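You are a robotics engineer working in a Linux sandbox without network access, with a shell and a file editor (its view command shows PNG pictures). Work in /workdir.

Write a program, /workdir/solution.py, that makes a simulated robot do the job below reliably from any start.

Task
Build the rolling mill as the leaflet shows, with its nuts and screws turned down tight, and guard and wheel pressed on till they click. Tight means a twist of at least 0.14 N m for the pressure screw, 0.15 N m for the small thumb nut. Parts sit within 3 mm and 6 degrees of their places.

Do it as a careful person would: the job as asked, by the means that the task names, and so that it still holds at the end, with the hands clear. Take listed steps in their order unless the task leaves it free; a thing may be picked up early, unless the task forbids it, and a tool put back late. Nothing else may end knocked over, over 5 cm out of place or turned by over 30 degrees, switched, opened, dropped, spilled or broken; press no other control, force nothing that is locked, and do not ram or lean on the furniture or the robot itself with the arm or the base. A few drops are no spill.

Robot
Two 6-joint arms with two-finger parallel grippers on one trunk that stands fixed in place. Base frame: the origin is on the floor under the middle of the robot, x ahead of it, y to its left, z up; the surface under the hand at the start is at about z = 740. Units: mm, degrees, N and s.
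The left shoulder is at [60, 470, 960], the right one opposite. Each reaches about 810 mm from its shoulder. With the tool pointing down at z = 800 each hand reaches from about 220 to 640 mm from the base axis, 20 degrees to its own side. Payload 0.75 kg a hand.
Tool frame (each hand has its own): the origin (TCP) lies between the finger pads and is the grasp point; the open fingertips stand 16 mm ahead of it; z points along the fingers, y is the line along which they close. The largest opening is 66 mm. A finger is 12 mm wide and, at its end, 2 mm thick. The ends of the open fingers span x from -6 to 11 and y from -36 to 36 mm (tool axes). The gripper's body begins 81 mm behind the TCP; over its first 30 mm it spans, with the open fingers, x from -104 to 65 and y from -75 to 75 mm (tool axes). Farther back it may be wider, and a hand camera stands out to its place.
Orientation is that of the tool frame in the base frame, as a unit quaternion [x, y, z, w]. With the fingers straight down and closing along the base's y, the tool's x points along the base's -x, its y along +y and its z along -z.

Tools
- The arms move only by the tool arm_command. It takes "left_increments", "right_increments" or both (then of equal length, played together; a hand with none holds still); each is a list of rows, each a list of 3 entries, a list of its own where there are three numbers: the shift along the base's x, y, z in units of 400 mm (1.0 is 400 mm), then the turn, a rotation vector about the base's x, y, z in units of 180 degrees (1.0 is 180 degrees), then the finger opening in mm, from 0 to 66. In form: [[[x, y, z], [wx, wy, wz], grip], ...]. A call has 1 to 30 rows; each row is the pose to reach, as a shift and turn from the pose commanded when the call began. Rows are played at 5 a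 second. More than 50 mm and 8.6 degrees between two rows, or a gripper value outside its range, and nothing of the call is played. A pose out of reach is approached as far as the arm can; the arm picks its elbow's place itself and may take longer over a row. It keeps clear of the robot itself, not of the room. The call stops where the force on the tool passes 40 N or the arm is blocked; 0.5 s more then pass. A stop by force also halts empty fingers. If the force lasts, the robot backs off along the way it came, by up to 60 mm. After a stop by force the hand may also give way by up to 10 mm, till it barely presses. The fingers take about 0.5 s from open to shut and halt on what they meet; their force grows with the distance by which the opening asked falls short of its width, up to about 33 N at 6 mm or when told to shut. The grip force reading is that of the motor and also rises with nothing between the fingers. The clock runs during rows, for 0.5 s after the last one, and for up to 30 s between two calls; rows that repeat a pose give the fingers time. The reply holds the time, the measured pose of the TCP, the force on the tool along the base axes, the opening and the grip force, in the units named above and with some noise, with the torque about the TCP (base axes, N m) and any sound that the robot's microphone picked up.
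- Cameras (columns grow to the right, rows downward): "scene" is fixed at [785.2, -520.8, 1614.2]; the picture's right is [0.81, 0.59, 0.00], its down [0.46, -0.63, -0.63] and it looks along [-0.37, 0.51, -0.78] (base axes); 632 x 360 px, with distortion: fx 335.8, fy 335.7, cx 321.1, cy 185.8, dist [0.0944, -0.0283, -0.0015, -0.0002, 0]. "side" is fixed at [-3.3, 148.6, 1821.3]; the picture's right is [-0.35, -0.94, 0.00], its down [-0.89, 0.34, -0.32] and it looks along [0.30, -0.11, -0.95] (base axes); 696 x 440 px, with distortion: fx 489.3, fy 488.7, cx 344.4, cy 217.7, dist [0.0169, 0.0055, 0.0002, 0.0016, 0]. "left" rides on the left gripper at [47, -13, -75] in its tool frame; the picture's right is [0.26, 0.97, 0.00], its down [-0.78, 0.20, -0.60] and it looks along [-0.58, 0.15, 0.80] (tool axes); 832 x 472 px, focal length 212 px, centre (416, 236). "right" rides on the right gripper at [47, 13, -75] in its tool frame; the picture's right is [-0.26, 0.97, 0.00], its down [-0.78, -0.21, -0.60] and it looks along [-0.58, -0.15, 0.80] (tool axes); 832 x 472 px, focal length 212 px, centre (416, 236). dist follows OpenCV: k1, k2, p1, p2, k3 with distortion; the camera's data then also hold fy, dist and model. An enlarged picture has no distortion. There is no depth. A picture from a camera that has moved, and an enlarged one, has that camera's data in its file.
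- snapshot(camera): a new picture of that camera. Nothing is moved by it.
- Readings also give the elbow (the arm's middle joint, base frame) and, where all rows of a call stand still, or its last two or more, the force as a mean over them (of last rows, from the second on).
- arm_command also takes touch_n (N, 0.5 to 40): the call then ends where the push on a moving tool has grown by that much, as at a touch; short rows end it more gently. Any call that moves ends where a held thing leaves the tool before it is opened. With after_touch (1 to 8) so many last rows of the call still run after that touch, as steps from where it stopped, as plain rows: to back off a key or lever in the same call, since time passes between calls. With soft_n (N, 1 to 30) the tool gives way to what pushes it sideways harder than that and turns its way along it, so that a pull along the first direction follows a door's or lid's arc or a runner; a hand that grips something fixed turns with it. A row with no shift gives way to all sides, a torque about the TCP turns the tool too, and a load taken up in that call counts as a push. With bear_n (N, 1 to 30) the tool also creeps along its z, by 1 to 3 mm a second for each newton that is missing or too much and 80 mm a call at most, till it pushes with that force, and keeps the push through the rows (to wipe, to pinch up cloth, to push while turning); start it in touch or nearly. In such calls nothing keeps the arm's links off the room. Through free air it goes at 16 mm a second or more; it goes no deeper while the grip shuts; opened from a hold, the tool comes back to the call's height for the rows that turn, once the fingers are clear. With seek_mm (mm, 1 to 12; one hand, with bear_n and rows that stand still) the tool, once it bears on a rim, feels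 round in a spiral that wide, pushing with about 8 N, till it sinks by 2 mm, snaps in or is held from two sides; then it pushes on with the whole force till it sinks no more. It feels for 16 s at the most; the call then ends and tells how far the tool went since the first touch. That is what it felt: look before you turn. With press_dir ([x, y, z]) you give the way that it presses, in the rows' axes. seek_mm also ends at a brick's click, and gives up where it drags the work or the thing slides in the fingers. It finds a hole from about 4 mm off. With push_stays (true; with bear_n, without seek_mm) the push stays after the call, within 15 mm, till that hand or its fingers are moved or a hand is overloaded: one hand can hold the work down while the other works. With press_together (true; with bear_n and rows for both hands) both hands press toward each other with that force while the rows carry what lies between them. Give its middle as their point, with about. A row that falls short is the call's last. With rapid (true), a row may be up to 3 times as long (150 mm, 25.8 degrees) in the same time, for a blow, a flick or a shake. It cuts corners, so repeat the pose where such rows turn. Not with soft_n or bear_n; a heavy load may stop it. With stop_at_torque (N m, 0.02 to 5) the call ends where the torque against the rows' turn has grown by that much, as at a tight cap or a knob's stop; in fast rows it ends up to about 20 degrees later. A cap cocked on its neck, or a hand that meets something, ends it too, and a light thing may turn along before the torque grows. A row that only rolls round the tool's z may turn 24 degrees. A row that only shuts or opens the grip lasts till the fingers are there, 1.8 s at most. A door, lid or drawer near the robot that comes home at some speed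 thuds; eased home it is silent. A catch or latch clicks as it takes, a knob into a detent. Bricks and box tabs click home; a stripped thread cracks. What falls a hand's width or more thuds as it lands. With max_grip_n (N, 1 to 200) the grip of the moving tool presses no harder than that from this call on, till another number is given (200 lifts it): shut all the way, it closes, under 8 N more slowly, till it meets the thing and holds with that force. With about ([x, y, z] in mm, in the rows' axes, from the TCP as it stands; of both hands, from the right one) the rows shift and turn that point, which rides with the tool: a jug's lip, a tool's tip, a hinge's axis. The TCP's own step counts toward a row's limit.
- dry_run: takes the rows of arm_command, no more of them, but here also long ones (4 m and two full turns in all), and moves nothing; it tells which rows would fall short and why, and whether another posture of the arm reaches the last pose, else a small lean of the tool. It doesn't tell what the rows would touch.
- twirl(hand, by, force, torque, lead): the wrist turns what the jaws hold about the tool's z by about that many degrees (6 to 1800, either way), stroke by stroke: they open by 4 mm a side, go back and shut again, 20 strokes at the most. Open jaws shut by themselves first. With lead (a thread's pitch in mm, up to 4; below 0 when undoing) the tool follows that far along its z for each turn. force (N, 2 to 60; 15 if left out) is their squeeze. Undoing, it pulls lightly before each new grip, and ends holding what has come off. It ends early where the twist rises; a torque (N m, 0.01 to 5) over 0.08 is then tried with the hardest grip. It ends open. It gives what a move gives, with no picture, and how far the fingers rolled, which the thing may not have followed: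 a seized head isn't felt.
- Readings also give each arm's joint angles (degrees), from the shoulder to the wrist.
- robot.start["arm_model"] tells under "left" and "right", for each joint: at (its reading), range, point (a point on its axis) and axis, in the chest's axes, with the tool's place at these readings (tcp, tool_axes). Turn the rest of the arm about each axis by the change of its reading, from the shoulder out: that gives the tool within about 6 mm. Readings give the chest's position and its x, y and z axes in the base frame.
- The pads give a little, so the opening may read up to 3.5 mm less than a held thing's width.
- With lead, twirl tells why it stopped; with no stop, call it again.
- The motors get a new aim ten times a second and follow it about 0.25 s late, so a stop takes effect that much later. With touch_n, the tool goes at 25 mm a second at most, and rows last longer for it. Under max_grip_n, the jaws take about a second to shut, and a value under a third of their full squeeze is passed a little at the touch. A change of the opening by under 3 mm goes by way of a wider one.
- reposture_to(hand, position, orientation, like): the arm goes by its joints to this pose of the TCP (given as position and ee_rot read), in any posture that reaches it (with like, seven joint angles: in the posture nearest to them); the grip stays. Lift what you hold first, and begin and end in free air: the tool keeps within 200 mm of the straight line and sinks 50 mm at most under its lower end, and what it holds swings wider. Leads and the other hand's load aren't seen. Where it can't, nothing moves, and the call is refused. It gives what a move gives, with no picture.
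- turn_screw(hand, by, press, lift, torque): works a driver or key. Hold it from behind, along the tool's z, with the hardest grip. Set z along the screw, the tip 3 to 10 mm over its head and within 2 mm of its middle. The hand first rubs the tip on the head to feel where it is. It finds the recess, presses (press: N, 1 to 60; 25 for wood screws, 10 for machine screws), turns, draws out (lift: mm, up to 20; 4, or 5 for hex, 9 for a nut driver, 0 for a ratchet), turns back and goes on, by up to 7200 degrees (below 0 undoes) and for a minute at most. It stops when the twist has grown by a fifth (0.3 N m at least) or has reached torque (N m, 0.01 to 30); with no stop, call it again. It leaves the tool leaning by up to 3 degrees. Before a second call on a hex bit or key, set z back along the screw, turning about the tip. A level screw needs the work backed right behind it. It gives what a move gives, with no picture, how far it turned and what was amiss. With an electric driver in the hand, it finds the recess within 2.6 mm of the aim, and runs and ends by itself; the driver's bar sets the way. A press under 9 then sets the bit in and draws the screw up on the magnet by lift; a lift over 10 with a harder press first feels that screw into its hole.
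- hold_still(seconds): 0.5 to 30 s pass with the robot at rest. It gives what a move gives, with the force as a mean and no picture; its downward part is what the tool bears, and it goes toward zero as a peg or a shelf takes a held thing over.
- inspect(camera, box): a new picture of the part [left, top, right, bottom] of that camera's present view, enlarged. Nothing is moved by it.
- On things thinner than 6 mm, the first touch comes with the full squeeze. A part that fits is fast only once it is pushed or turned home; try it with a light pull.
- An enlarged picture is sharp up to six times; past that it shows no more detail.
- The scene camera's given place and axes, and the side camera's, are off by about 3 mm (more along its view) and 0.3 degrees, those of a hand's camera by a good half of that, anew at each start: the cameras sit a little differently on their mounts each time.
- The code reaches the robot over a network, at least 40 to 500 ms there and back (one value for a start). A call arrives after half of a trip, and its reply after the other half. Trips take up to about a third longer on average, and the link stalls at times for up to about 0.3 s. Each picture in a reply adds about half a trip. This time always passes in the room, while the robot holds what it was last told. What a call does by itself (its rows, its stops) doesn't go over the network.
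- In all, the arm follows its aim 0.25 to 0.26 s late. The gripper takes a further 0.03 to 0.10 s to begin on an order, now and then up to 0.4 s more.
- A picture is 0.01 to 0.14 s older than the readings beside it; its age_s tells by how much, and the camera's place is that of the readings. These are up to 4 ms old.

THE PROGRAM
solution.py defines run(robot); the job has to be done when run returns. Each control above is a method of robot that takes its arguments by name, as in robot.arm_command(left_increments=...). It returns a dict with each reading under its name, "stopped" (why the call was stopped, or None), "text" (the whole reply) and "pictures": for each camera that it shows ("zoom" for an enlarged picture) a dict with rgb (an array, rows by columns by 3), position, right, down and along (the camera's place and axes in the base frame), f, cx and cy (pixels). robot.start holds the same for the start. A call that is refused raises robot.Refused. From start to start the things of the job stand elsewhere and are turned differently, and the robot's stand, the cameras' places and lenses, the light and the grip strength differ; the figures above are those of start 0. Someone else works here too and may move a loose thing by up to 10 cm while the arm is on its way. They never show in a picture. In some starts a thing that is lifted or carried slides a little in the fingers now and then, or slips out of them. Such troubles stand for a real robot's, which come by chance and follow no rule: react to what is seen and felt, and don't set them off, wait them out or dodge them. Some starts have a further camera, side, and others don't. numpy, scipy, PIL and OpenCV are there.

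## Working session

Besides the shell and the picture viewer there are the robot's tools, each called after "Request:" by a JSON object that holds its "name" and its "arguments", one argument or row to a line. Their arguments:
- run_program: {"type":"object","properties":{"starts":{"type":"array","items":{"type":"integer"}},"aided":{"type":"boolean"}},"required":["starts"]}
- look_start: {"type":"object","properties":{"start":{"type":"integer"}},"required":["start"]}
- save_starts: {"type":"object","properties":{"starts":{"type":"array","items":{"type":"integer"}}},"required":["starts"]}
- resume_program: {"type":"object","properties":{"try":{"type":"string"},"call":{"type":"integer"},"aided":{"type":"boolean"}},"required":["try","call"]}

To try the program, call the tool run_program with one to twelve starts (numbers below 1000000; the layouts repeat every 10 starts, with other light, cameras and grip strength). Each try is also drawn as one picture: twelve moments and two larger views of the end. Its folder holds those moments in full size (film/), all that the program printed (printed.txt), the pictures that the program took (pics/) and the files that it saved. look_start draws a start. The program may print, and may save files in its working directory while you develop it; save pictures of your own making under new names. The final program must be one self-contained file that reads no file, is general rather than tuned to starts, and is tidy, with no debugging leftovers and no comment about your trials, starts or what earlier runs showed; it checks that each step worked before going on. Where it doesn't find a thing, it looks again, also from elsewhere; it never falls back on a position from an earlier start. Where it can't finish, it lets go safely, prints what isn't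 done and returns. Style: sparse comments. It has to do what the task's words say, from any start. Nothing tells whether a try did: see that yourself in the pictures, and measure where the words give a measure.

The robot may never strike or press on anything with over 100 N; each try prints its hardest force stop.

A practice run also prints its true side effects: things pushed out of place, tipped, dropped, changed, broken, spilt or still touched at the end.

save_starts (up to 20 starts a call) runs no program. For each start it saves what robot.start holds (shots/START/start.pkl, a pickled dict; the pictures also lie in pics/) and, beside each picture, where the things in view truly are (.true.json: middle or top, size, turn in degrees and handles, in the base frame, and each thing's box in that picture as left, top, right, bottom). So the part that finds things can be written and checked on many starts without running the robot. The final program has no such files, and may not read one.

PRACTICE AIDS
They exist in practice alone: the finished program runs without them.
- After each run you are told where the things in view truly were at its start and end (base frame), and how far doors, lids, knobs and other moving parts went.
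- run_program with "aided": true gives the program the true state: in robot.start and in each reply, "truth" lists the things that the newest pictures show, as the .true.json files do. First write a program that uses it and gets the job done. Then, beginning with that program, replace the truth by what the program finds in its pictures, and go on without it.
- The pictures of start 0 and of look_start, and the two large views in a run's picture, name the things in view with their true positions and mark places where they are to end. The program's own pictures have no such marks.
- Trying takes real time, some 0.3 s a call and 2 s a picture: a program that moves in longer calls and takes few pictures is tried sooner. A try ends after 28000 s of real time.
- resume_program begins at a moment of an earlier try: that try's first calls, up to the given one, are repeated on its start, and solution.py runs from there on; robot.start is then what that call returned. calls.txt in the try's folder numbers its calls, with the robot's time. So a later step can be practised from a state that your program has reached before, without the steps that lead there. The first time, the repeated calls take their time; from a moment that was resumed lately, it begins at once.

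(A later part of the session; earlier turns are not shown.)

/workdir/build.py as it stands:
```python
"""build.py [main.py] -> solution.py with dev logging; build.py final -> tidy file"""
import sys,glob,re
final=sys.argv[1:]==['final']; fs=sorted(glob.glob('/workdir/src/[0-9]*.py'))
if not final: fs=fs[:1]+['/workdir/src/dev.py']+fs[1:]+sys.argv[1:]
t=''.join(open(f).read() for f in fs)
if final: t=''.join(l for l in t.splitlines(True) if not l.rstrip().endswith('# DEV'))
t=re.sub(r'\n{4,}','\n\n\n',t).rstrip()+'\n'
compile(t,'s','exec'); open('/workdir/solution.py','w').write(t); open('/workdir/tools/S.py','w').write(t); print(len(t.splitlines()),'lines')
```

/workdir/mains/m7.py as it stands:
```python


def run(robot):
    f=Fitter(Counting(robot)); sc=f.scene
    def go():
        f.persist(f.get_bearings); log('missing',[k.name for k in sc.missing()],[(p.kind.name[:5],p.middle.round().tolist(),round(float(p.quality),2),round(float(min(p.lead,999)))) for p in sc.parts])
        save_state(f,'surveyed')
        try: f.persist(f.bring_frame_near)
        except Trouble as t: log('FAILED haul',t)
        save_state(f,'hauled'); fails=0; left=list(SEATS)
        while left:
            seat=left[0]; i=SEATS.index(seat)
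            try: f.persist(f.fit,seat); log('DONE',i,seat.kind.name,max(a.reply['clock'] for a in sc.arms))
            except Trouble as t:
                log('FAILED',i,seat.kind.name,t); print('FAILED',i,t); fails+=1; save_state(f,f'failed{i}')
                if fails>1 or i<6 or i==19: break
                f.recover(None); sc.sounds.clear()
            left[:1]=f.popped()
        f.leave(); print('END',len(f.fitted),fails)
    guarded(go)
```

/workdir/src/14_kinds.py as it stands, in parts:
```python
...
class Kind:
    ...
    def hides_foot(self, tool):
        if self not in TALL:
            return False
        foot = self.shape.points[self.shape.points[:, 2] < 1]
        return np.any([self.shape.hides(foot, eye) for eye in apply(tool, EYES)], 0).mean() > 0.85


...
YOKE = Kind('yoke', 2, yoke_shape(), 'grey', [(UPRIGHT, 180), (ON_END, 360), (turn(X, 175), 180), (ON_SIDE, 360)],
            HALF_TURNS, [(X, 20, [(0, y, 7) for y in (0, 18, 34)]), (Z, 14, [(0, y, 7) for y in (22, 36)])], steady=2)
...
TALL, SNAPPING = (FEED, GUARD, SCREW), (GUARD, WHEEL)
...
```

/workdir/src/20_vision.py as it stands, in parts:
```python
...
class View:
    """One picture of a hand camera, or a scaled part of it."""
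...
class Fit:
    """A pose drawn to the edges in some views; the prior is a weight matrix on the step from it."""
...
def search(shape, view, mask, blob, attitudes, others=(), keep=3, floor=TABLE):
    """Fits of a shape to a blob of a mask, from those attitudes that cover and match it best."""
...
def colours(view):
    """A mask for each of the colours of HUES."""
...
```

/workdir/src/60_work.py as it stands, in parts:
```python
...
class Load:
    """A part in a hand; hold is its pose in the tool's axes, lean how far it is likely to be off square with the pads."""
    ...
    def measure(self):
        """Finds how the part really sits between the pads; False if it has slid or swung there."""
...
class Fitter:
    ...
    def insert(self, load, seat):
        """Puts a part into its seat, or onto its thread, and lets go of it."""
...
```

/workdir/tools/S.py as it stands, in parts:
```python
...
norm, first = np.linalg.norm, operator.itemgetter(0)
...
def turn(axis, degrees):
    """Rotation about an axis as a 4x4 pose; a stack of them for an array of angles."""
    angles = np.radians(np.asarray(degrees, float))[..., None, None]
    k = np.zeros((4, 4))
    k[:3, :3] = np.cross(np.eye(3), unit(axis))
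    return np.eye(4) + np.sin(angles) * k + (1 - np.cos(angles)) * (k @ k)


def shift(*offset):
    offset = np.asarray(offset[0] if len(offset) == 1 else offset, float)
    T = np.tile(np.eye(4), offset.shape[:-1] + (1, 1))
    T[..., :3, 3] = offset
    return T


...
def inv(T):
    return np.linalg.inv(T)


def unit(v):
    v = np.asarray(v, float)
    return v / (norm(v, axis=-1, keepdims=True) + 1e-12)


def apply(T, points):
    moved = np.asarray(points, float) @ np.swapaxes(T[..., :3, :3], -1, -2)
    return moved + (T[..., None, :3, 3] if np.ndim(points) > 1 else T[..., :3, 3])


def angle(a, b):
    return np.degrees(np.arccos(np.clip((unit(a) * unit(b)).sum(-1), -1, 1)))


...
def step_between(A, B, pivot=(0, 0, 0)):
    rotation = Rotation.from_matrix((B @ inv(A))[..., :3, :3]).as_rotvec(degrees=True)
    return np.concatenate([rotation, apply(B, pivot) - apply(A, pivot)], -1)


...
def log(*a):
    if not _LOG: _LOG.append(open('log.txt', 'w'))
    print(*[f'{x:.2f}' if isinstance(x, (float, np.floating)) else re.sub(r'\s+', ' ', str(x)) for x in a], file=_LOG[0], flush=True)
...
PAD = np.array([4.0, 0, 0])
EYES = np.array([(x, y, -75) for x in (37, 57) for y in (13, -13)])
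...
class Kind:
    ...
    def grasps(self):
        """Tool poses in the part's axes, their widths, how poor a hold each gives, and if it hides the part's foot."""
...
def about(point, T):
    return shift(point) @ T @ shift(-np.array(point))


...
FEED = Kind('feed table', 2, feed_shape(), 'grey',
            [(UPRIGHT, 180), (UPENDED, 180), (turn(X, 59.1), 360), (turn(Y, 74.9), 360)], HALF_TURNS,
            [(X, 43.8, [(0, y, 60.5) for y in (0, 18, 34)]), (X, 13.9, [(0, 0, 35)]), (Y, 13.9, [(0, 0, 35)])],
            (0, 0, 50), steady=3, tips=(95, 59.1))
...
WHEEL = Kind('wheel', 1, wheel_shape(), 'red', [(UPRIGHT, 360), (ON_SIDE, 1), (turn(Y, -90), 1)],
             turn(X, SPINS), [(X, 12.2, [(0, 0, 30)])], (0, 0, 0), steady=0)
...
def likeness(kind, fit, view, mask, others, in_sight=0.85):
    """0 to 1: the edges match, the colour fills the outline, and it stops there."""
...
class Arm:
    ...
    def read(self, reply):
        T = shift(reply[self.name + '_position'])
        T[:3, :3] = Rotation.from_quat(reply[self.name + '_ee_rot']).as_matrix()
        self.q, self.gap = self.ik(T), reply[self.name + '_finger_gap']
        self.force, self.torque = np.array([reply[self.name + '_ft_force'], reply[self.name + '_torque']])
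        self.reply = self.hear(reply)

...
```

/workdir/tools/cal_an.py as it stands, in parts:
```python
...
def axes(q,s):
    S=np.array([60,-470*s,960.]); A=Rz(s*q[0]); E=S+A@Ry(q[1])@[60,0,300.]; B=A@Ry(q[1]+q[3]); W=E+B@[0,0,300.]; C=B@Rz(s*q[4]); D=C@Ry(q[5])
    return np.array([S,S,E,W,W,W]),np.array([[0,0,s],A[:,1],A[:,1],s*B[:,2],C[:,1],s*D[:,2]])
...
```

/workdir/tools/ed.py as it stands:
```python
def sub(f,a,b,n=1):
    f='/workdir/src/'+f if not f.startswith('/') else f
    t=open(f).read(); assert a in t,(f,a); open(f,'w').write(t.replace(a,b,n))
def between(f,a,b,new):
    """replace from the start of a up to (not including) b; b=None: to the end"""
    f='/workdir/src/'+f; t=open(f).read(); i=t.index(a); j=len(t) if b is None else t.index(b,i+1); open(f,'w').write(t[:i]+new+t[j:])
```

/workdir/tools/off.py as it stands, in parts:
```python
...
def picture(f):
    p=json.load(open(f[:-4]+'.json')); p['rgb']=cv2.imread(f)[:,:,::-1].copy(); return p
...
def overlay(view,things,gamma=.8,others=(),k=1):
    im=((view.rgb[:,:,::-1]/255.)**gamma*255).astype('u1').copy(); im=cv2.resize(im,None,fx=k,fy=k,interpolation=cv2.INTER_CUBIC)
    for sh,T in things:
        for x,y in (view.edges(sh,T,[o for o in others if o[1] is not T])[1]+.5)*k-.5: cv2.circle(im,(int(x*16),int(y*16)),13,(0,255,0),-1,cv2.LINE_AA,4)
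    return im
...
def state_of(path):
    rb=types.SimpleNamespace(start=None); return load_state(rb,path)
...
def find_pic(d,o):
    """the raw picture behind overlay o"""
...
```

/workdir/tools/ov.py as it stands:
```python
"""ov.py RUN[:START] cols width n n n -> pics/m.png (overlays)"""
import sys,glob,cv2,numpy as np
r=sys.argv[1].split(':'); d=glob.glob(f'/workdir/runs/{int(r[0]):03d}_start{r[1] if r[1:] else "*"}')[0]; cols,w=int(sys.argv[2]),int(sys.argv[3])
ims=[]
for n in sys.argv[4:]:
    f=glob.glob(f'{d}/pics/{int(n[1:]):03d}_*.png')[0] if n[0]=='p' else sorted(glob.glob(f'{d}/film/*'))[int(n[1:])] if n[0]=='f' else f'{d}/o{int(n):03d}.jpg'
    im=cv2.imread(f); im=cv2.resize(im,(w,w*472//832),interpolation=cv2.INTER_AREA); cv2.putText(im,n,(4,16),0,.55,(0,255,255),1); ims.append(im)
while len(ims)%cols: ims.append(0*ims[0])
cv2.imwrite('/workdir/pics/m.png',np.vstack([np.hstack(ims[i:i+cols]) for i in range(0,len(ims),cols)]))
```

```bash
cd /workdir && G='creep\|righted\|home\|spot\|rec ' W=190 tools/P 43 69 580 632;  G='creep\|righted\|home\|spot\|rec ' W=190 tools/P 43 69 727 878; G='creep\|righted\|home\|spot\|rec ' W=190 tools/P 43 69 1009 1030
```

```text
DONE 5 short roller 951.10
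route half bearing 3.92 left seat 951.10
 examine half bearing 0.77 [0.79 0.95 0. 1.] [-2.45 -0.56 0.48 0.04 0.16 -6.3]
 [o090] examine half bearing 0.74 [0.75 0.98 0. 1.] [3.91 -2.03 -0.13 0.57 1.41 -2.96]
 [o091]TROUBLE there is no grasp for the half bearing
route half bearing 3.94 left seat 969.00
 examine half bearing 0.82 [0.83 1. 0. 1.] [0.47 0.15 0.53 -1.5 1.75 -1.13]
 [o092]pick left half bearing [420.07 428.96 757.04] cost 0.22 1.29 2.42 tilt 9.73 open 37.00 25 askew 0 lead 82.16
 gap 24.10 [-11. 0.9 3.1]
 held half bearing 0.81 0.71 [-0.01 -0.65 0.08 -0.06 -0.28 0.09] 24.10 [3.95 -0.33 10.37]
 [o093] frame 0.80 0.33 [0.16 -0.17 0.09 0.41 -0.85 -0.3]
 [o094] [o095] engage half bearing (0, 0) depth 9 early 9.00
 within half bearing in 9.15 short 11.85 < 14.40 aside 0.66 [-0.42 0.49 11.85] [1.9 -2.4 3.5] False
 held half bearing 0.84 0.59 [0.3 0.02 0.06 0.1 -0.05 -0.14] 24.10 [4.05 -0.33 10.24]
 [o096] within half bearing in 9.03 short 11.97 < 14.40 aside 0.65 [-0.51 0.41 11.97] [1.9 -2.4 3.5] False
 within half bearing in 10.23 short 10.77 < 12.00 aside 0.31 [-0.2 0.23 10.77] [2.5 -2.5 4.3] False
 within half bearing in 10.23 short 10.77 < 13.50 aside 0.31 [-0.2 0.23 10.77] [2.5 -2.5 4.3] False
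 frame 0.79 0.46 [0.2 -0.15 0.04 0.2 -0.76 -0.41]
 [o097] [o098] [o099]gauge half bearing [0.92 0.91 0.91 0.91 0.49 0.49 0.4] 0.70 [0.77 0.14 0.16 -0.12 -0.23 -0.88] ray 23.54
DONE 6 half bearing 1019.20
route half bearing 21.30 left [504.93 494. 761.] 1019.20
DONE 8 feed table 1165.80
route feed table 29.89 right [438. -66. 748.6] 572.90
 examine feed table 0.66 [0.76 0.89 0.07 1.] [-0.13 -0.4 -0.12 5.48 0.26 -5.93]
 [o119]pick right feed table [738.81 -175.63 771.74] cost 19.22 1.83 0.47 tilt 39.80 open 66.00 43.80 askew -30 lead inf
 gap 44.40 [-29.8 -11.4 3.4]
 held feed table 0.50 0.93 [0.39 0.68 -0.47 1.08 2.3 4.56] 44.40 [31.84 -0.24 74.53]
 [o120]set down feed table [0.14 -0.41 0.44 0.28 1.36 -1.49] [-8. -14.9 3.4]
 examine feed table 0.07 [0.31 0.36 0.11 0.35] [3.69 -2.91 -4.24 -72.3 42.44 -0.64]
 [o121]lost feed table [438.69 -64.37 780.13]
route feed table 48.68 right [493.76 -498. 746.74] 1216.00
 examine feed table 0.66 [0.73 0.81 0. 1.] [-0.2 0.09 -0.03 -0.87 0.48 0.77]
 [o122] examine nut 0.62 [0.63 0.96 0. 0.87] [5.19 4.15 2.19 2.89 -2.75 -0.66]
 [o123]pick right feed table [424.04 -70.34 763.49] cost 0.00 1.21 0.00 tilt 3.83 open 25.90 13.90 askew 0 lead inf
 gap 13.60 [-13.6 -15.8 3.5]
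 held feed table 0.77 0.81 [0.11 -0.01 0.31 -0.02 -0.56 -0.7] 13.60 [-28.4 -0.67 24.34]
 [o124]set down feed table [0.29 0.03 -0.32 0.03 0.19 -1.71] [-6.7 0.7 8.3]
 examine feed table 0.68 [0.69 0.98 0. 1.] [-0.22 1.03 0.06 -0.37 -0.12 -0.21]
 [o125]route feed table 36.08 right [402. -426. 805.8] 1281.60
 examine feed table 0.62 [0.83 0.66 0.08 1.] [0.06 -0.55 -0.1 0.12 0.12 0.56]
 [o126]pick right feed table [461.77 -497.73 753.95] cost 2.02 1.44 1.99 tilt 45.61 open 25.90 13.90 askew 0 lead inf
 gap 13.60 [13.9 -0.1 -1.8]
 held feed table 0.84 0.76 [0.04 -0.22 0.02 0.31 -0.36 -0.76] 13.60 [-26.09 -0.3 -4.28]
 [o127]set down feed table [0.1 -0.26 0.23 1.12 -0.79 -0.69] [-15.8 0.2 6.6]
 examine feed table 0.48 [0.78 0.82 0.32 1.] [0.43 0.65 0.12 -0.89 -0.69 0.26]
 [o128]route feed table 23.58 right [474. -482.77 785.58] 1332.30
 examine feed table 0.62 [0.82 0.99 0.24 1.] [-0.43 0.26 -0.04 -0.27 0.35 0.3]
 [o129] examine nut 0.82 [0.84 0.96 0. 1.] [-2.07 -0.73 -0.94 -0.17 1.99 -3.2]
 [o130]pick right feed table [401.98 -427.14 772.75] cost 1.19 1.21 0.22 tilt 50.23 open 25.90 13.90 askew 0 lead inf
 gap 13.60 [3.8 2. 5.8]
 held feed table 0.86 0.75 [-0.07 0.3 0.26 1.33 -0.48 -0.59] 13.60 [-21.22 -0.52 -12.42]
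 [o131]set down feed table [0.18 -0.01 -0.2 0.71 0.12 -1.19] [-13.3 2.3 6.3]
 examine feed table 0.74 [0.78 0.91 0. 1.] [0.65 -0.07 -0.16 -0.15 -2.31 -1.75]
 [o132]route feed table 11.01 right [366. -102. 740.] 1389.80
 examine feed table 0.83 [0.83 1. 0. 1.] [0.37 0.64 0.18 -0.15 0.09 0.49]
 [o133] examine nut 0.81 [0.83 0.95 0. 0.86] [-0.59 0.99 3.84 1.74 -2.2 -6.55]
 [o134]pick right feed table [474.43 -451.43 760.73] cost 0.17 1.09 0.10 tilt 37.90 open 55.80 43.80 askew 0 lead inf
 gap 43.50 [-6.6 -0.9 5.]
 held feed table 0.76 0.92 [0.44 -0.07 -0. -0.21 -0.63 -1.19] 43.50 [25.16 -0.88 59.97]
 [o135]set down feed table [-0.01 -0.45 -0.2 0.89 0.78 0.52] [-3.3 -2.9 8.2]
 examine feed table 0.71 [0.85 0.96 0.15 1.] [0.13 0.2 0.4 -1.52 0.4 -0.12]
 [o136]route feed table 1.80 left seat 1174.20
 examine feed table 0.73 [0.79 0.97 0.05 1.] [0.04 0.31 -0.06 0.54 -0.89 -2.4]
 [o137]pick left feed table [366.15 -101.72 770.9] cost 0.18 1.02 0.60 tilt 39.85 open 55.80 43.80 askew 0 lead inf
 gap 43.80 [-10.8 17.2 4.]
 held feed table 0.78 0.91 [-0.1 0.32 0.28 2.47 -0.23 -1.31] 43.80 [45.12 0.18 53.45]
 [o138] frame 0.74 0.31 [0.4 -0.43 0.16 0.04 -0.37 0.72]
 [o139] [o140] engage feed table (0, 0) depth 9 early 0.00
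 within feed table in 2.15 short 17.85 < 13.40 aside 1.29 [1. -0.74 17.86] [8.3 -0.1 10.8] False
 within feed table in 12.42 short 7.58 < 13.40 aside 0.47 [-0.37 0.3 7.58] [1.7 0.3 0.9] False
 held feed table 0.83 0.83 [0.1 1.47 -0.11 0.37 -0.04 -0.6] 43.80 [46.14 0.05 52.29]
 [o141] within feed table in 12.20 short 7.80 < 13.40 aside 1.62 [0.7 1.38 7.82] [1.7 0.3 0.9] False
 within feed table in 20.74 short -0.74 < 3.00 aside 1.93 [1.16 1.55 -0.72] [3.1 0.1 2.2] False
 within feed table in 20.74 short -0.74 < 4.50 aside 1.93 [1.16 1.55 -0.72] [3.1 0.1 2.2] False
 frame 0.78 0.28 [0.2 -0.19 0.17 0.05 -0.34 0.26]
 [o142] [o143] [o144]gauge feed table [0.83 0.83 0.59 0.53 0.38 0.26 0.26] 0.87 [0.05 0.35 -0.07 0.02 0.19 -0.16] ray 29.43
DONE 9 feed table 1485.30
route guard 3.66 left seat 1485.30
DONE 12 yoke 1677.80
route nut 3.38 right seat 1677.80
lost nut [527.85 -372.54 746.26]
TROUBLE the nut is not where it was
route nut 3.61 right seat 1694.60
 examine nut 0.81 [0.81 0.99 0. 1.] [-2.94 0.27 3.55 0.48 -2.95 -5.08]
 [o169]pick right nut [449.23 -419.29 747.34] cost 0.91 1.21 1.52 tilt 40.82 open 34.30 22.30 askew 0 lead 83.70
```

```bash
cd /workdir && python3 tools/ov.py 43:69 2 640 119 120 121 122
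```

```text
(no output)
```

View /workdir/pics/m.png

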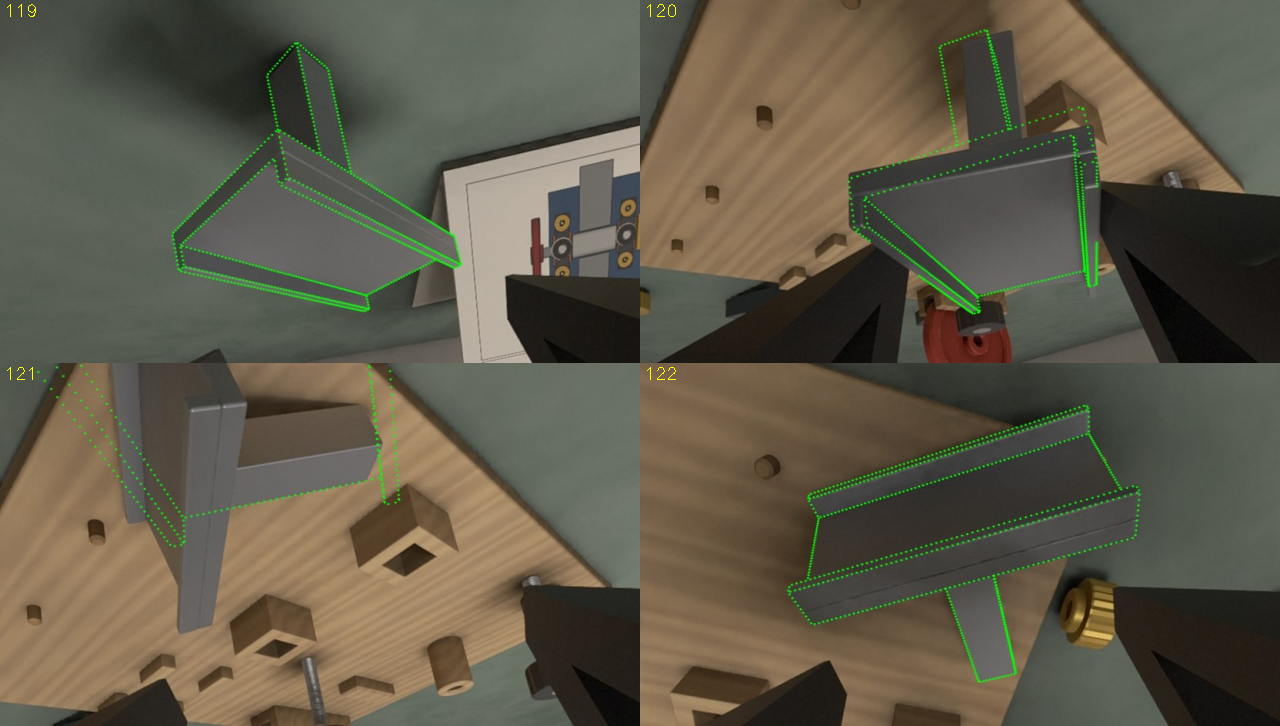

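```bash
cd /workdir && cat > /tmp/e.py <<'EOF'
import sys; sys.path.insert(0,'/workdir/tools')
from ed import *
between('60_work.py','''        axes, self.part.pose = np.kron''','''        if not self.score:''','''        axes, self.part.pose = np.kron(np.eye(2), view.tool[:3, :3]), view.tool @ self.hold
        prior, loose = (axes @ np.diag(np.array([off, 4, off, 3, np.clip(off, 1, 2), 2.5]) ** -2) @ axes.T
                        for off in (lean, 9.0))
        fit, pads = Fit(shape, self.part.pose, [view], 4, others, prior), PAD + 8 * Z
        if kind is WHEEL or fit.score < 0.88 * kind.clearest or norm(step_between(self.part.pose, fit.pose)[:3]) > 3:
            hinge = unit(np.cross(Y, self.hold[:3, 3] - PAD))
            starts = [shift(x, 0, z) @ about(pads, turn(Y, slant) @ turn(hinge, lean)) @ self.hold
                      for slant in (0, 9, -9, 20, -20) for lean in leans
                      for x, z in ((0, 0), (0, 6), (0, 11), (0, -5), (6, 2), (-6, 2))]
            fits = [fit] + [Fit(shape, view.tool @ hold, [view], 5, others, prior) for hold in starts]
            mask, in_sight = colours(view)[kind.colour], 0.8 * max(fit.seen, 0.1)
            fit = max(fits, key=lambda f: likeness(kind, f, view, mask, others, in_sight) + 0.02 * (f is fits[0]))
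        if fit.score < 0.75 * kind.clearest:
            cocked = [Fit(shape, view.tool @ about(pads, turn(X, a) @ turn(Z, b)) @ self.hold, [view], 6, others, loose)
                      for a, b in itertools.product((0, 8, -8), repeat=2)]
            fit = max(cocked + [fit], key=lambda f: f.score * (f.seen > 0.8 * fit.seen) + 0.15 * (f is fit))
            self.lean = 5.0 if fit in cocked else self.lean
''')
EOF
python3 /tmp/e.py; python3 build.py mains/m7.py && python3 tools/lint.py; cat > /tmp/t.py <<'EOF'
import sys; sys.path.insert(0,'/workdir/tools')
from off import *
d='/workdir/runs/043_start69'; sc=state_of(d+'/hauled.pkl').scene; arm=sc.arms[1]; arm.gap=44.4
v=View(picture(find_pic(d,120)),arm)
H=inv(FEED.grasps[0]); k=np.argsort(norm(H[:,:3,3]-(31.84-1,0,74.53-4.5),axis=1)+100*(FEED.grasps[1]<40))[:4]
part=next(p for p in sc.parts if p.kind is FEED); arm.close_up=lambda *a:v
S.show=lambda *a:None; S.log=print; ims=[]
for h in H[k]:
    if angle((v.tool@h)[:3,2],Z)>25: continue
    load=Load(sc,arm,part,h,43.8,1.6); sc.load=load; print(load.measure(),load.lean, angle((v.tool@load.hold)[:3,2],Z)); ims.append(overlay(v,[(FEED.shape,v.tool@load.hold)])[::2,::2])
cv2.imwrite('/workdir/pics/m.png',np.hstack(ims[:3]))
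EOF
python3 /tmp/t.py
```

```text
2733 lines
attribute? holds items 2679
  held feed table 0.7657759872924811 0.9600614439324117 [-5.57  1.24  2.49  2.2   3.14  0.19] 44.4 [31.76  6.49 71.48]
True 1.6 5.650824746304292
  held feed table 0.5409185982991581 0.9440242057488654 [-4.22 -7.19  2.71  2.86  2.77  3.11] 44.4 [28.44  5.57 74.93]
False 1.6 5.50804902669362
```

View /workdir/pics/m.png

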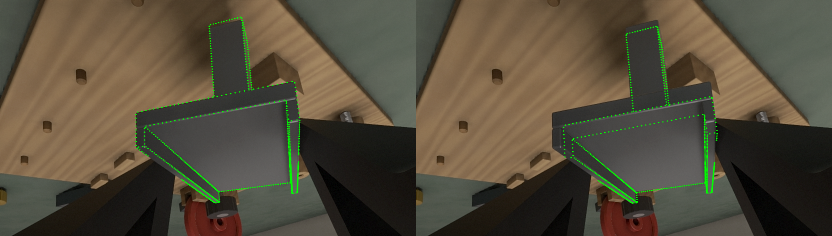

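```bash
cd /workdir && cat > /tmp/e.py <<'EOF'
import sys; sys.path.insert(0,'/workdir/tools')
from ed import *
between('60_work.py','''            cocked = [Fit''','''            fit = max(cocked''','''            twists = [turn(X, a) @ turn(Y, b) @ turn(Z, c) for a, b, c in itertools.product((0, 7, -7), repeat=3)]
            cocked = [Fit(shape, view.tool @ about(pads, twist) @ self.hold, [view], 5, others, loose) for twist in twists]
''')
EOF
python3 /tmp/e.py; python3 build.py mains/m7.py && python3 tools/lint.py; sed -i 's/^    load=Load/    for dz in (0,-4):\n     load=Load/; s/arm,part,h,43.8/arm,part,shift(0,0,dz)@h,43.8/; s/ims\[:3\]/ims[:3]/' /tmp/t.py; time python3 /tmp/t.py; grep -h "held " runs/04[23]_start*/log.txt | sed 's/.*held //' | awk '{k=$1; for(i=1;i<=NF;i++) if($i ~ /^0\./){s=$i;break}; n[k]++; if(s<0.64) p[k]++} END{for(k in n) print k,n[k],p[k]+0}'
```

```text
2733 lines
attribute? holds items 2679
  held feed table 0.7657759872924811 0.9600614439324117 [-5.57  1.24  2.49  2.2   3.14  0.19] 44.4 [31.76  6.49 71.48]
True 1.6 5.650824746304292
  held feed table 0.7697668273173321 0.9600614439324117 [-5.59  1.23  2.45  2.21  3.15  4.14] 44.4 [31.78  6.49 71.43]
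False 1.6 5.638899550190416
  held feed table 0.5409185982991581 0.9440242057488654 [-4.22 -7.19  2.71  2.86  2.77  3.11] 44.4 [28.44  5.57 74.93]
False 1.6 5.50804902669362
  held feed table 0.5933698253756132 0.963855421686747 [-5.41 -5.98  3.14  5.07  2.94  3.29] 44.4 [31.13  6.37 70.57]
False 1.6 7.158193669959763
yoke 48 0
guard 16 0
wheel 37 0
nut 88 1
half 80 0
short 20 5
long 22 1
feed 39 1
pressure 37 0
double 39 0
real	0m9.265s
user	0m9.140s
sys	0m0.189s
```

```bash
cd /workdir && python3 tools/ov.py 43:67 3 426 98 99 100 101 102 103 123 124 125
```

```text
(no output)
```

View /workdir/pics/m.png

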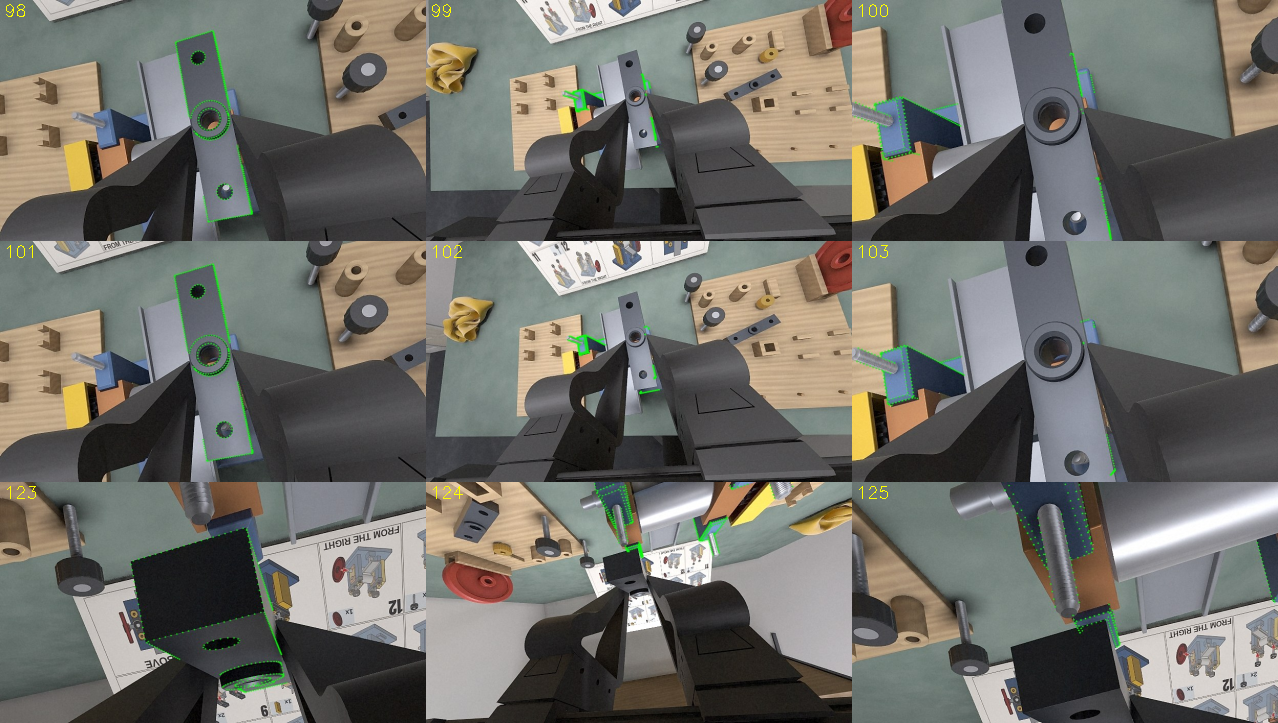

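```bash
cd /workdir && sed -n '/^class Fit/,/^def resting/p' src/20_vision.py; grep -n "ON_TABLE" src/*.py | head -3; cat > /tmp/t.py <<'EOF'
import re,glob,numpy as np
rows=[]
for f in glob.glob('/workdir/runs/04[1-3]_start*/log.txt'):
    for m in re.finditer(r' frame ([\d.]+) ([\d.]+) \[([^\]]*)\]',open(f).read()):
        rows.append([float(m[1]),float(m[2])]+[float(x) for x in m[3].split()])
R=np.array([r for r in rows if len(r)==8]); np.set_printoptions(precision=2,suppress=True,linewidth=200)
for lo,hi in ((0,.08),(.08,.15),(.15,.25),(.25,.4),(.4,1)):
    s=R[(R[:,1]>=lo)&(R[:,1]<hi)]; print(lo,hi,len(s),'rms',np.sqrt((s[:,2:]**2).mean(0)),'med',np.median(abs(s[:,2:]),0),'p95',np.percentile(abs(s[:,2:]),95,axis=0))
EOF
python3 /tmp/t.py
```

```text
class Fit:
    """A pose drawn to the edges in some views; the prior is a weight matrix on the step from it."""

    def __init__(self, shape, start, views, reach=3.0, others=(), prior=None):
        self.pose, self.score, self.seen, self.evidence = start, 0.0, 0.0, 0.0
        self.weight = np.zeros((6, 6))
        prior = np.zeros((6, 6)) if prior is None else prior
        damping = np.diag([(shape.radius / 57) ** 2] * 3 + [1] * 3) * 0.02
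        for reach in [*np.geomspace(max(reach, 1.0), 1.0, 2 + int(np.log2(max(reach, 1)))), 0.8]:
            rows = [self.measure(shape, view, reach, others) for view in views]
            rows = [row for row in rows if row]
            if not rows:
                self.score = 0.0
                return
            slopes, offsets, strength, finest, seen = (np.concatenate(v) for v in zip(*rows))
            step, home = np.zeros(6), step_between(self.pose, start, shape.centre)
            for width in np.geomspace(reach / 2, reach / 5, 6):
                width = np.maximum(width, finest)[:, None]
                errors = (offsets - (slopes @ step)[:, None]) / width
                weights = strength * np.exp(-errors ** 2 / 2)
                weights /= (weights.sum(1, keepdims=True) + 0.2) * 12 * width ** 2
                self.weight = slopes.T @ (slopes * weights.sum(1, keepdims=True))
                step = np.linalg.solve(self.weight + prior + damping,
                                       slopes.T @ (weights * offsets).sum(1) + prior @ home)
            self.pose = nudged(self.pose, step, shape.centre)
        support = (strength * np.exp(-errors ** 2 / 6)).max(1)
        self.score, self.seen, self.evidence = support.mean(), seen.mean(), (support - 0.4).sum() * shape.spacing

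    def measure(self, shape, view, reach, others):
        points, pixels, normals, seen = view.edges(shape, self.pose, others)
        if len(points) < 15:
            return None
        middle = apply(self.pose, shape.centre)
        scale, local = view.scale(middle), view.local(points)
        offsets, strength = view.steps(pixels, normals, reach * scale)
        depth = local[:, 2:]
        push = np.c_[normals, -(normals * local[:, :2] / depth).sum(1)] @ view.pose[:3, :3].T
        slopes = np.c_[np.radians(np.cross(points - middle, push)), push]
        return slopes, offsets * depth / view.f, strength, np.full(len(points), 0.7 / scale), [seen]


def search(shape, view, mask, blob, attitudes, others=(), keep=3, floor=TABLE):
    """Fits of a shape to a blob of a mask, from those attitudes that cover and match it best."""
    seed = view.ground(np.argwhere(blob).mean(0)[::-1], floor + shape.centre[2])
    small, warp = view.aimed(seed, 28 / shape.radius, 130)
    votes = warp(view.uncovered(others) * np.where(mask, 0.4 + 0.6 * grown(blob, 2), -1))
    slants, nudges = slant_maps(warp(view.level(0)[0])), np.mgrid[-3:4, -3:4].reshape(2, -1).T

    def slid(T, pixels):
        middle = apply(T, shape.centre)
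        return shift(small.ground(small.project(middle) + pixels, middle[2]) - middle) @ T

    def cover(T):
        stamp = small.silhouette((shape, T))
        x, y, w, h = cv2.boundingRect(stamp)
        if not w * h:
            return 0.0, T
        covers = cv2.matchTemplate(votes, stamp[y:y + h, x:x + w].astype('f4'), cv2.TM_CCORR)
        _, best, _, at = cv2.minMaxLoc(covers)
        return best, slid(T, np.subtract(at, (x, y)))

    def match(covered, T):
        _, pixels, normals, _ = small.edges(shape, T, others)
        if len(pixels) < 15:
            return 0.0, T
        at = np.clip(np.round(pixels).astype(int) + nudges[:, None], 0, 129)
        slant = np.round(np.arctan2(normals[:, 1], normals[:, 0]) * 8 / np.pi).astype(int) % 8
        matches = slants[slant, at[..., 1], at[..., 0]].mean(1)
        return matches.max() * covered, slid(T, nudges[matches.argmax()])

    def ranked(entries):
        return [T for _, T in sorted(entries, key=lambda entry: -entry[0])]

    poses = [resting(shape, attitude, seed, floor) for attitude in attitudes]
    poses = ranked(cover(slid(T, small.centre - small.project(apply(T, shape.centre)))) for T in poses)
    poses = ranked(match(*cover(T)) for T in poses[:14 * keep])
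    return [Fit(shape, T, [view], shape.radius / 9, others) for T in poses[:keep]]


def resting(shape, attitude, spot, floor=TABLE):
src/20_vision.py:127:ON_TABLE = np.diag([4, 4, 0, 0, 0, 0.1])
src/40_scene.py:147:        fit = Fit(FRAME, self.frame, [view], 10, self.things(but=[FRAME], boards=False), ON_TABLE)
src/42_survey.py:126:            fit = Fit(FRAME, self.frame, [view], 6, others[1:], ON_TABLE)
0 0.08 40 rms [0.22 0.25 0.77 1.71 1.28 1.72] med [0.13 0.12 0.41 1.06 0.83 1.12] p95 [0.41 0.44 1.8  4.07 2.67 3.03]
0.08 0.15 104 rms [0.48 0.41 0.87 1.61 1.59 2.15] med [0.28 0.23 0.17 0.99 0.98 1.5 ] p95 [0.96 0.78 2.64 3.28 3.05 4.25]
0.15 0.25 118 rms [0.56 0.42 0.51 1.3  1.6  2.02] med [0.3  0.17 0.17 0.71 0.94 1.14] p95 [1.01 0.94 1.1  2.73 3.25 4.21]
0.25 0.4 125 rms [0.34 0.41 0.4  1.48 1.04 1.18] med [0.14 0.17 0.15 0.54 0.58 0.7 ] p95 [0.83 0.98 0.58 3.   2.21 2.45]
0.4 1 173 rms [0.19 0.38 0.25 1.   1.   0.6 ] med [0.12 0.12 0.09 0.62 0.61 0.36] p95 [0.35 1.29 0.57 1.97 2.25 1.27]
```

```bash
cd /workdir && cat > /tmp/t.py <<'EOF'
import re,glob,collections
st=collections.defaultdict(list)
for f in sorted(glob.glob('/workdir/runs/03[89]_start*/log.txt')+glob.glob('/workdir/runs/04[0-3]_start*/log.txt')):
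    t=open(f).read()
    for seg in re.split(r'(?=pick (?:left|right) )',t)[1:]:
        n=len(re.findall(r'engage ',seg))
        if not n: continue
        k=re.search(r'engage ([a-z ]+) \(',seg)[1]; fr=re.search(r' frame ([\d.]+) ([\d.]+)',seg); h=re.search(r'held .* \[([^\]]*)\]',seg)
        st[k].append((n,f.split('/')[-2],re.search(r'tilt ([\d.]+)',seg)[1],fr[2],h[1]))
for k,v in st.items(): print(k,len(v),sorted(collections.Counter(x[0] for x in v).items()))
for x in sorted(st['yoke'],key=lambda x:-x[0])[:14]: print(x)
print([x for k in st for x in st[k] if x[0]>3])
EOF
python3 /tmp/t.py
```

```text
Traceback (most recent call last):
  File "/tmp/t.py", line 8, in <module>
    k=re.search(r'engage ([a-z ]+) \(',seg)[1]; fr=re.search(r' frame ([\d.]+) ([\d.]+)',seg); h=re.search(r'held .* \[([^\]]*)\]',seg)
      ~~~~~~~~~~~~~~~~~~~~~~~~~~~~~~~~~~~~~^^^
TypeError: 'NoneType' object is not subscriptable
```

```bash
cd /workdir && sed -i "s/engage (\[a-z \]+) \\\\(/engage ([a-z ]+)/" /tmp/t.py && python3 /tmp/t.py | cut -c1-1500
```

```text
half bearing  98 [(1, 63), (2, 34), (4, 1)]
long roller  22 [(1, 13), (2, 7), (4, 2)]
double bearing  46 [(1, 29), (2, 16), (8, 1)]
short roller  22 [(1, 14), (2, 7), (4, 1)]
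feed table  41 [(1, 27), (2, 14)]
guard  30 [(1, 15), (2, 13), (4, 1), (6, 1)]
yoke  48 [(1, 25), (2, 16), (3, 2), (4, 3), (7, 1), (8, 1)]
nut  85 [(1, 46), (2, 25), (3, 4), (4, 8), (5, 1), (8, 1)]
pressure screw  42 [(1, 28), (2, 12), (3, 1), (10, 1)]
wheel  21 [(1, 11), (2, 6), (3, 1), (4, 1), (7, 2)]
[(4, '039_start52', '29.28', '0.43', '-0.01 -0.66 -0.4 -0.36 0.62 -1.46'), (4, '039_start47', '4.98', '0.33', '-0. 0.85 -0.31 1.04 0.05 0.96'), (4, '043_start69', '5.45', '0.29', '11.4 -0.55 8.04'), (8, '039_start47', '3.16', '0.47', '-0.22 -0.36 -0.69 0.38 0.24 -0.58'), (4, '039_start47', '5.61', '0.37', '-0. 1.19 -0.03 1.49 -0.1 0.83'), (4, '039_start48', '49.92', '0.12', ' 0.22 -0.15 -0.13 -1.37 -0.06 -0.78'), (6, '040_start50', '50.04', '0.09', '-0.01 -0.22 -0.01 -1.12 0.55 -0.86'), (8, '038_start42', '30.34', '0.14', ' 0.23 -2.11 -0.18 -1.74 0.56 0.23'), (4, '038_start42', '29.92', '0.22', '-0.05 -0.01 -0.2 -0.96 0.1 -0.58'), (4, '038_start44', '1.53', '0.08', ' 0.69 -0.43 0.14 -0.06 0.4 0.27'), (4, '039_start48', '1.66', '0.14', ' 0.29 0.69 -0.13 -0.36 1.11 -0.12'), (7, '043_start67', '40.16', '0.22', '-1.86 -1.25 23.13'), (4, '038_start45', '29.02', '0.05', ' 0.01 0.09 -0.01 0.29 1.39 0.67'), (8, '039_start43', '7.53', '0.25', ' 0.01 0.04 -0. 0.16 0.66 -0.25'), (4, '039_start47', '16.29', '0.16', ' 0.07 -2.66 0.07 1.37 0.2 -2.27'), (4, '039_start47', '28.89', '0.13', ' 0.01 1.21 0.01 0.24 -0.53 -1.84'), (4, '039_start52', '8.10', '0.14', ' 0.28 0.13 -0.03 0.9 0.65 -0.47'), (4, '041_start54', '6.67', '0.17', ' 0.26 5. 0.04 1.25 0.23 -1.78'), (4, '041_start54', '19.94', '0.06', ' 0.18 -1.79 0.07 -1.07 0.34 -0.06'), (4, '041_start54', '28.18', '0.12', '-0. -0.13 -0.01 -0.14 0.44 0.41'), (4, '041_start55', '2.32', '0.19', ' 0.16 -0.22 -0.01 1.7 0.51 -0.52'), (5, '043_start
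```

```bash
cd /workdir && cat > /tmp/e.py <<'EOF'
import sys; sys.path.insert(0,'/workdir/tools')
from ed import *
sub('14_kinds.py','''        if self not in TALL:
            return False
''','''        if self not in TALL:
            return self is YOKE and angle(apply(tool, EYES).mean(0) - self.balance, Z) < 18
''')
EOF
python3 /tmp/e.py; python3 build.py mains/m7.py && python3 tools/lint.py; cd tools; python3 -c "
from off import *
print(YOKE.grasps[3].mean())"; timeout 550 python3 mock.py 038_start44/hauled "[0,8,11,12,13,19]" 2>&1 | grep -v "^ " | tail -n 12 | cut -c1-160; cd ..; cp -r src old/src_044
```

```text
2733 lines
attribute? holds items 2679
0.07152145643693109
route half bearing 3.1 right seat 0
done 0 59
route feed table 5.4 right seat 58.6
done 8 90
route yoke 1.1 right seat 89.5
done 11 118
route yoke 2.2 right seat 117.6
done 12 144
route nut 1.5 right seat 144.0
done 13 169
route wheel 2.9 right seat 168.6
done 19 201
```

Request:
{"name": "run_program", "arguments": {
  "starts": [61,64,65,66]
}}

```text
start 61: the program ran to its end; ended at 2457 s after 1381 calls; force stops 5, the hardest at 40 N; side effects: none; picture: runs/044_start61/film.png
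truly, at the start (base frame, mm): mill frame middle [490.0, 60.0, 810.0], turned -90.0 degrees; long roller middle [516.0, 329.0, 773.0], turned -3.0 degrees; short roller middle [580.0, 339.0, 773.0], turned -3.0 degrees; half bearing middle [436.0, 303.0, 757.0], turned 80.0 degrees; double bearing middle [370.0, 219.0, 762.0], turned 151.0 degrees; half bearing middle [454.0, 403.0, 757.0], turned -93.0 degrees; feed table middle [354.0, -11.0, 773.0], turned 26.0 degrees; cheek yoke middle [424.0, -146.0, 758.0], turned -120.0 degrees; half bearing middle [546.0, 177.0, 748.0], turned 7.0 degrees; double bearing middle [470.0, 480.0, 752.0], turned -93.0 degrees; half bearing middle [382.0, 407.0, 757.0], turned -93.0 degrees; feed table middle [317.0, -389.0, 773.0], turned -164.0 degrees; cheek yoke middle [604.0, -397.0, 749.0], turned 75.0 degrees; pressure screw middle [598.0, -1.0, 770.0], turned -94.0 degrees; small thumb nut middle [454.0, -417.0, 747.0], turned -103.0 degrees; small thumb nut middle [629.0, -219.0, 751.0], turned -79.0 degrees
truly, at the end (base frame, mm): mill frame middle [363.0, 15.0, 810.0], turned -108.0 degrees; long roller middle [357.0, -2.0, 799.0], turned -18.0 degrees; short roller middle [361.0, 10.0, 832.0], turned -18.0 degrees; half bearing middle [373.0, 48.0, 792.0], turned 72.0 degrees; double bearing middle [345.0, -40.0, 816.0], turned -108.0 degrees; half bearing middle [373.0, 47.0, 841.0], turned 72.0 degrees; feed table middle [304.0, 22.0, 789.0], turned 72.0 degrees; cheek yoke middle [345.0, -39.0, 863.0], turned -108.0 degrees; half bearing middle [345.0, -40.0, 792.0], turned 72.0 degrees; double bearing middle [373.0, 47.0, 816.0], turned -108.0 degrees; half bearing middle [345.0, -39.0, 841.0], turned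 72.0 degrees; feed table middle [414.0, -14.0, 789.0], turned 72.0 degrees; cheek yoke middle [374.0, 47.0, 863.0], turned -108.0 degrees; pressure screw middle [374.0, 47.0, 880.0], turned -116.0 degrees; small thumb nut middle [377.0, -50.0, 875.0], turned -47.0 degrees; small thumb nut middle [405.0, 36.0, 875.0], turned 25.0 degrees
END 20 0

start 64: the program ran to its end; ended at 2273 s after 1368 calls; force stops 0; side effects: none; picture: runs/044_start64/film.png
truly, at the start (base frame, mm): mill frame middle [535.0, -43.0, 810.0], turned -88.0 degrees; long roller middle [527.0, 214.0, 773.0], turned -3.0 degrees; short roller middle [591.0, 225.0, 773.0], turned -3.0 degrees; half bearing middle [530.0, 67.0, 748.0], turned -102.0 degrees; double bearing middle [415.0, 80.0, 756.0], turned 129.0 degrees; half bearing middle [465.0, 288.0, 757.0], turned -93.0 degrees; feed table middle [385.0, -288.0, 782.0], turned -52.0 degrees; cheek yoke middle [440.0, -367.0, 766.0], turned -90.0 degrees; half bearing middle [587.0, 120.0, 757.0], turned -70.0 degrees; double bearing middle [310.0, 25.0, 756.0], turned -98.0 degrees; half bearing middle [393.0, 291.0, 757.0], turned -93.0 degrees; feed table middle [506.0, -537.0, 773.0], turned -16.0 degrees; cheek yoke middle [341.0, -435.0, 758.0], turned -44.0 degrees; pressure screw middle [422.0, -207.0, 779.0], turned -157.0 degrees; small thumb nut middle [347.0, -77.0, 747.0], turned -6.0 degrees; small thumb nut middle [613.0, -356.0, 756.0], turned 73.0 degrees
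truly, at the end (base frame, mm): mill frame middle [377.0, -69.0, 810.0], turned -115.0 degrees; long roller middle [369.0, -85.0, 799.0], turned 155.0 degrees; short roller middle [375.0, -74.0, 832.0], turned 155.0 degrees; half bearing middle [352.0, -120.0, 792.0], turned -115.0 degrees; double bearing middle [391.0, -38.0, 816.0], turned -115.0 degrees; half bearing middle [352.0, -120.0, 841.0], turned 65.0 degrees; feed table middle [319.0, -54.0, 789.0], turned -115.0 degrees; cheek yoke middle [392.0, -38.0, 863.0], turned -116.0 degrees; half bearing middle [391.0, -38.0, 792.0], turned -115.0 degrees; double bearing middle [353.0, -121.0, 816.0], turned -115.0 degrees; half bearing middle [391.0, -38.0, 841.0], turned -115.0 degrees; feed table middle [425.0, -104.0, 789.0], turned -115.0 degrees; cheek yoke middle [353.0, -121.0, 863.0], turned -115.0 degrees; pressure screw middle [392.0, -38.0, 880.0], turned 169.0 degrees; small thumb nut middle [322.0, -106.0, 875.0], turned 7.0 degrees; small thumb nut middle [360.0, -24.0, 875.0], turned 88.0 degrees
END 20 0

start 65: the program ran to its end; ended at 2070 s after 1399 calls; force stops 1, the hardest at 40 N; side effects: none; picture: runs/044_start65/film.png
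truly, at the start (base frame, mm): mill frame middle [427.0, 41.0, 810.0], turned 98.0 degrees; long roller middle [459.0, 260.0, 773.0], turned 0.0 degrees; short roller middle [522.0, 274.0, 773.0], turned 0.0 degrees; half bearing middle [277.0, -68.0, 748.0], turned -101.0 degrees; double bearing middle [475.0, 407.0, 752.0], turned 64.0 degrees; half bearing middle [393.0, 330.0, 757.0], turned -90.0 degrees; feed table middle [634.0, -247.0, 773.0], turned 8.0 degrees; cheek yoke middle [310.0, -437.0, 749.0], turned -64.0 degrees; half bearing middle [406.0, 423.0, 748.0], turned -173.0 degrees; double bearing middle [562.0, 79.0, 756.0], turned -101.0 degrees; half bearing middle [321.0, 330.0, 757.0], turned -90.0 degrees; feed table middle [423.0, -287.0, 782.0], turned 162.0 degrees; cheek yoke middle [400.0, -113.0, 749.0], turned -84.0 degrees; pressure screw middle [551.0, -98.0, 770.0], turned 50.0 degrees; small thumb nut middle [685.0, -350.0, 747.0], turned 14.0 degrees; small thumb nut middle [272.0, -119.0, 747.0], turned 1.0 degrees
truly, at the end (base frame, mm): mill frame middle [365.0, -12.0, 810.0], turned 96.0 degrees; long roller middle [363.0, 6.0, 799.0], turned 7.0 degrees; short roller middle [364.0, -8.0, 832.0], turned 7.0 degrees; half bearing middle [369.0, -46.0, 792.0], turned -83.0 degrees; double bearing middle [369.0, -46.0, 816.0], turned 97.0 degrees; half bearing middle [358.0, 45.0, 841.0], turned 96.0 degrees; feed table middle [421.0, 7.0, 789.0], turned 96.0 degrees; cheek yoke middle [358.0, 44.0, 863.0], turned 96.0 degrees; half bearing middle [358.0, 45.0, 792.0], turned -83.0 degrees; double bearing middle [358.0, 45.0, 816.0], turned -83.0 degrees; half bearing middle [368.0, -45.0, 841.0], turned 97.0 degrees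; feed table middle [305.0, -7.0, 789.0], turned 96.0 degrees; cheek yoke middle [367.0, -45.0, 863.0], turned 96.0 degrees; pressure screw middle [358.0, 44.0, 880.0], turned 67.0 degrees; small thumb nut middle [392.0, 49.0, 875.0], turned 17.0 degrees; small thumb nut middle [402.0, -42.0, 875.0], turned 33.0 degrees
END 20 0

start 66: the program ran to its end; ended at 2328 s after 1502 calls; force stops 0; side effects: none; picture: runs/044_start66/film.png
truly, at the start (base frame, mm): mill frame middle [398.0, -73.0, 810.0], turned 90.0 degrees; long roller middle [519.0, 212.0, 773.0], turned -2.0 degrees; short roller middle [583.0, 224.0, 773.0], turned -2.0 degrees; half bearing middle [411.0, 129.0, 757.0], turned 173.0 degrees; double bearing middle [407.0, 203.0, 765.0], turned -123.0 degrees; half bearing middle [456.0, 285.0, 757.0], turned -92.0 degrees; feed table middle [483.0, -261.0, 782.0], turned 47.0 degrees; cheek yoke middle [608.0, -229.0, 758.0], turned -173.0 degrees; half bearing middle [511.0, 336.0, 754.0], turned 161.0 degrees; double bearing middle [304.0, 53.0, 756.0], turned -26.0 degrees; half bearing middle [384.0, 287.0, 757.0], turned -92.0 degrees; feed table middle [565.0, -87.0, 773.0], turned -71.0 degrees; cheek yoke middle [367.0, -420.0, 758.0], turned -111.0 degrees; pressure screw middle [294.0, -347.0, 770.0], turned 147.0 degrees; small thumb nut middle [650.0, -328.0, 747.0], turned 149.0 degrees; small thumb nut middle [483.0, -417.0, 756.0], turned 92.0 degrees
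truly, at the end (base frame, mm): mill frame middle [360.0, -15.0, 810.0], turned 102.0 degrees; long roller middle [356.0, 3.0, 799.0], turned 13.0 degrees; short roller middle [359.0, -11.0, 832.0], turned 12.0 degrees; half bearing middle [367.0, -48.0, 841.0], turned 102.0 degrees; double bearing middle [348.0, 41.0, 816.0], turned -78.0 degrees; half bearing middle [348.0, 42.0, 841.0], turned 102.0 degrees; feed table middle [414.0, 9.0, 789.0], turned 102.0 degrees; cheek yoke middle [348.0, 43.0, 863.0], turned 102.0 degrees; half bearing middle [347.0, 42.0, 792.0], turned 102.0 degrees; double bearing middle [367.0, -48.0, 816.0], turned -78.0 degrees; half bearing middle [367.0, -48.0, 792.0], turned 102.0 degrees; feed table middle [300.0, -15.0, 789.0], turned -78.0 degrees; cheek yoke middle [367.0, -47.0, 863.0], turned -78.0 degrees; pressure screw middle [367.0, -47.0, 880.0], turned 144.0 degrees; small thumb nut middle [400.0, -40.0, 875.0], turned 162.0 degrees; small thumb nut middle [315.0, 35.0, 875.0], turned 123.0 degrees
FAILED 19 the wheel cannot be fitted as it is held
END 19 1
```

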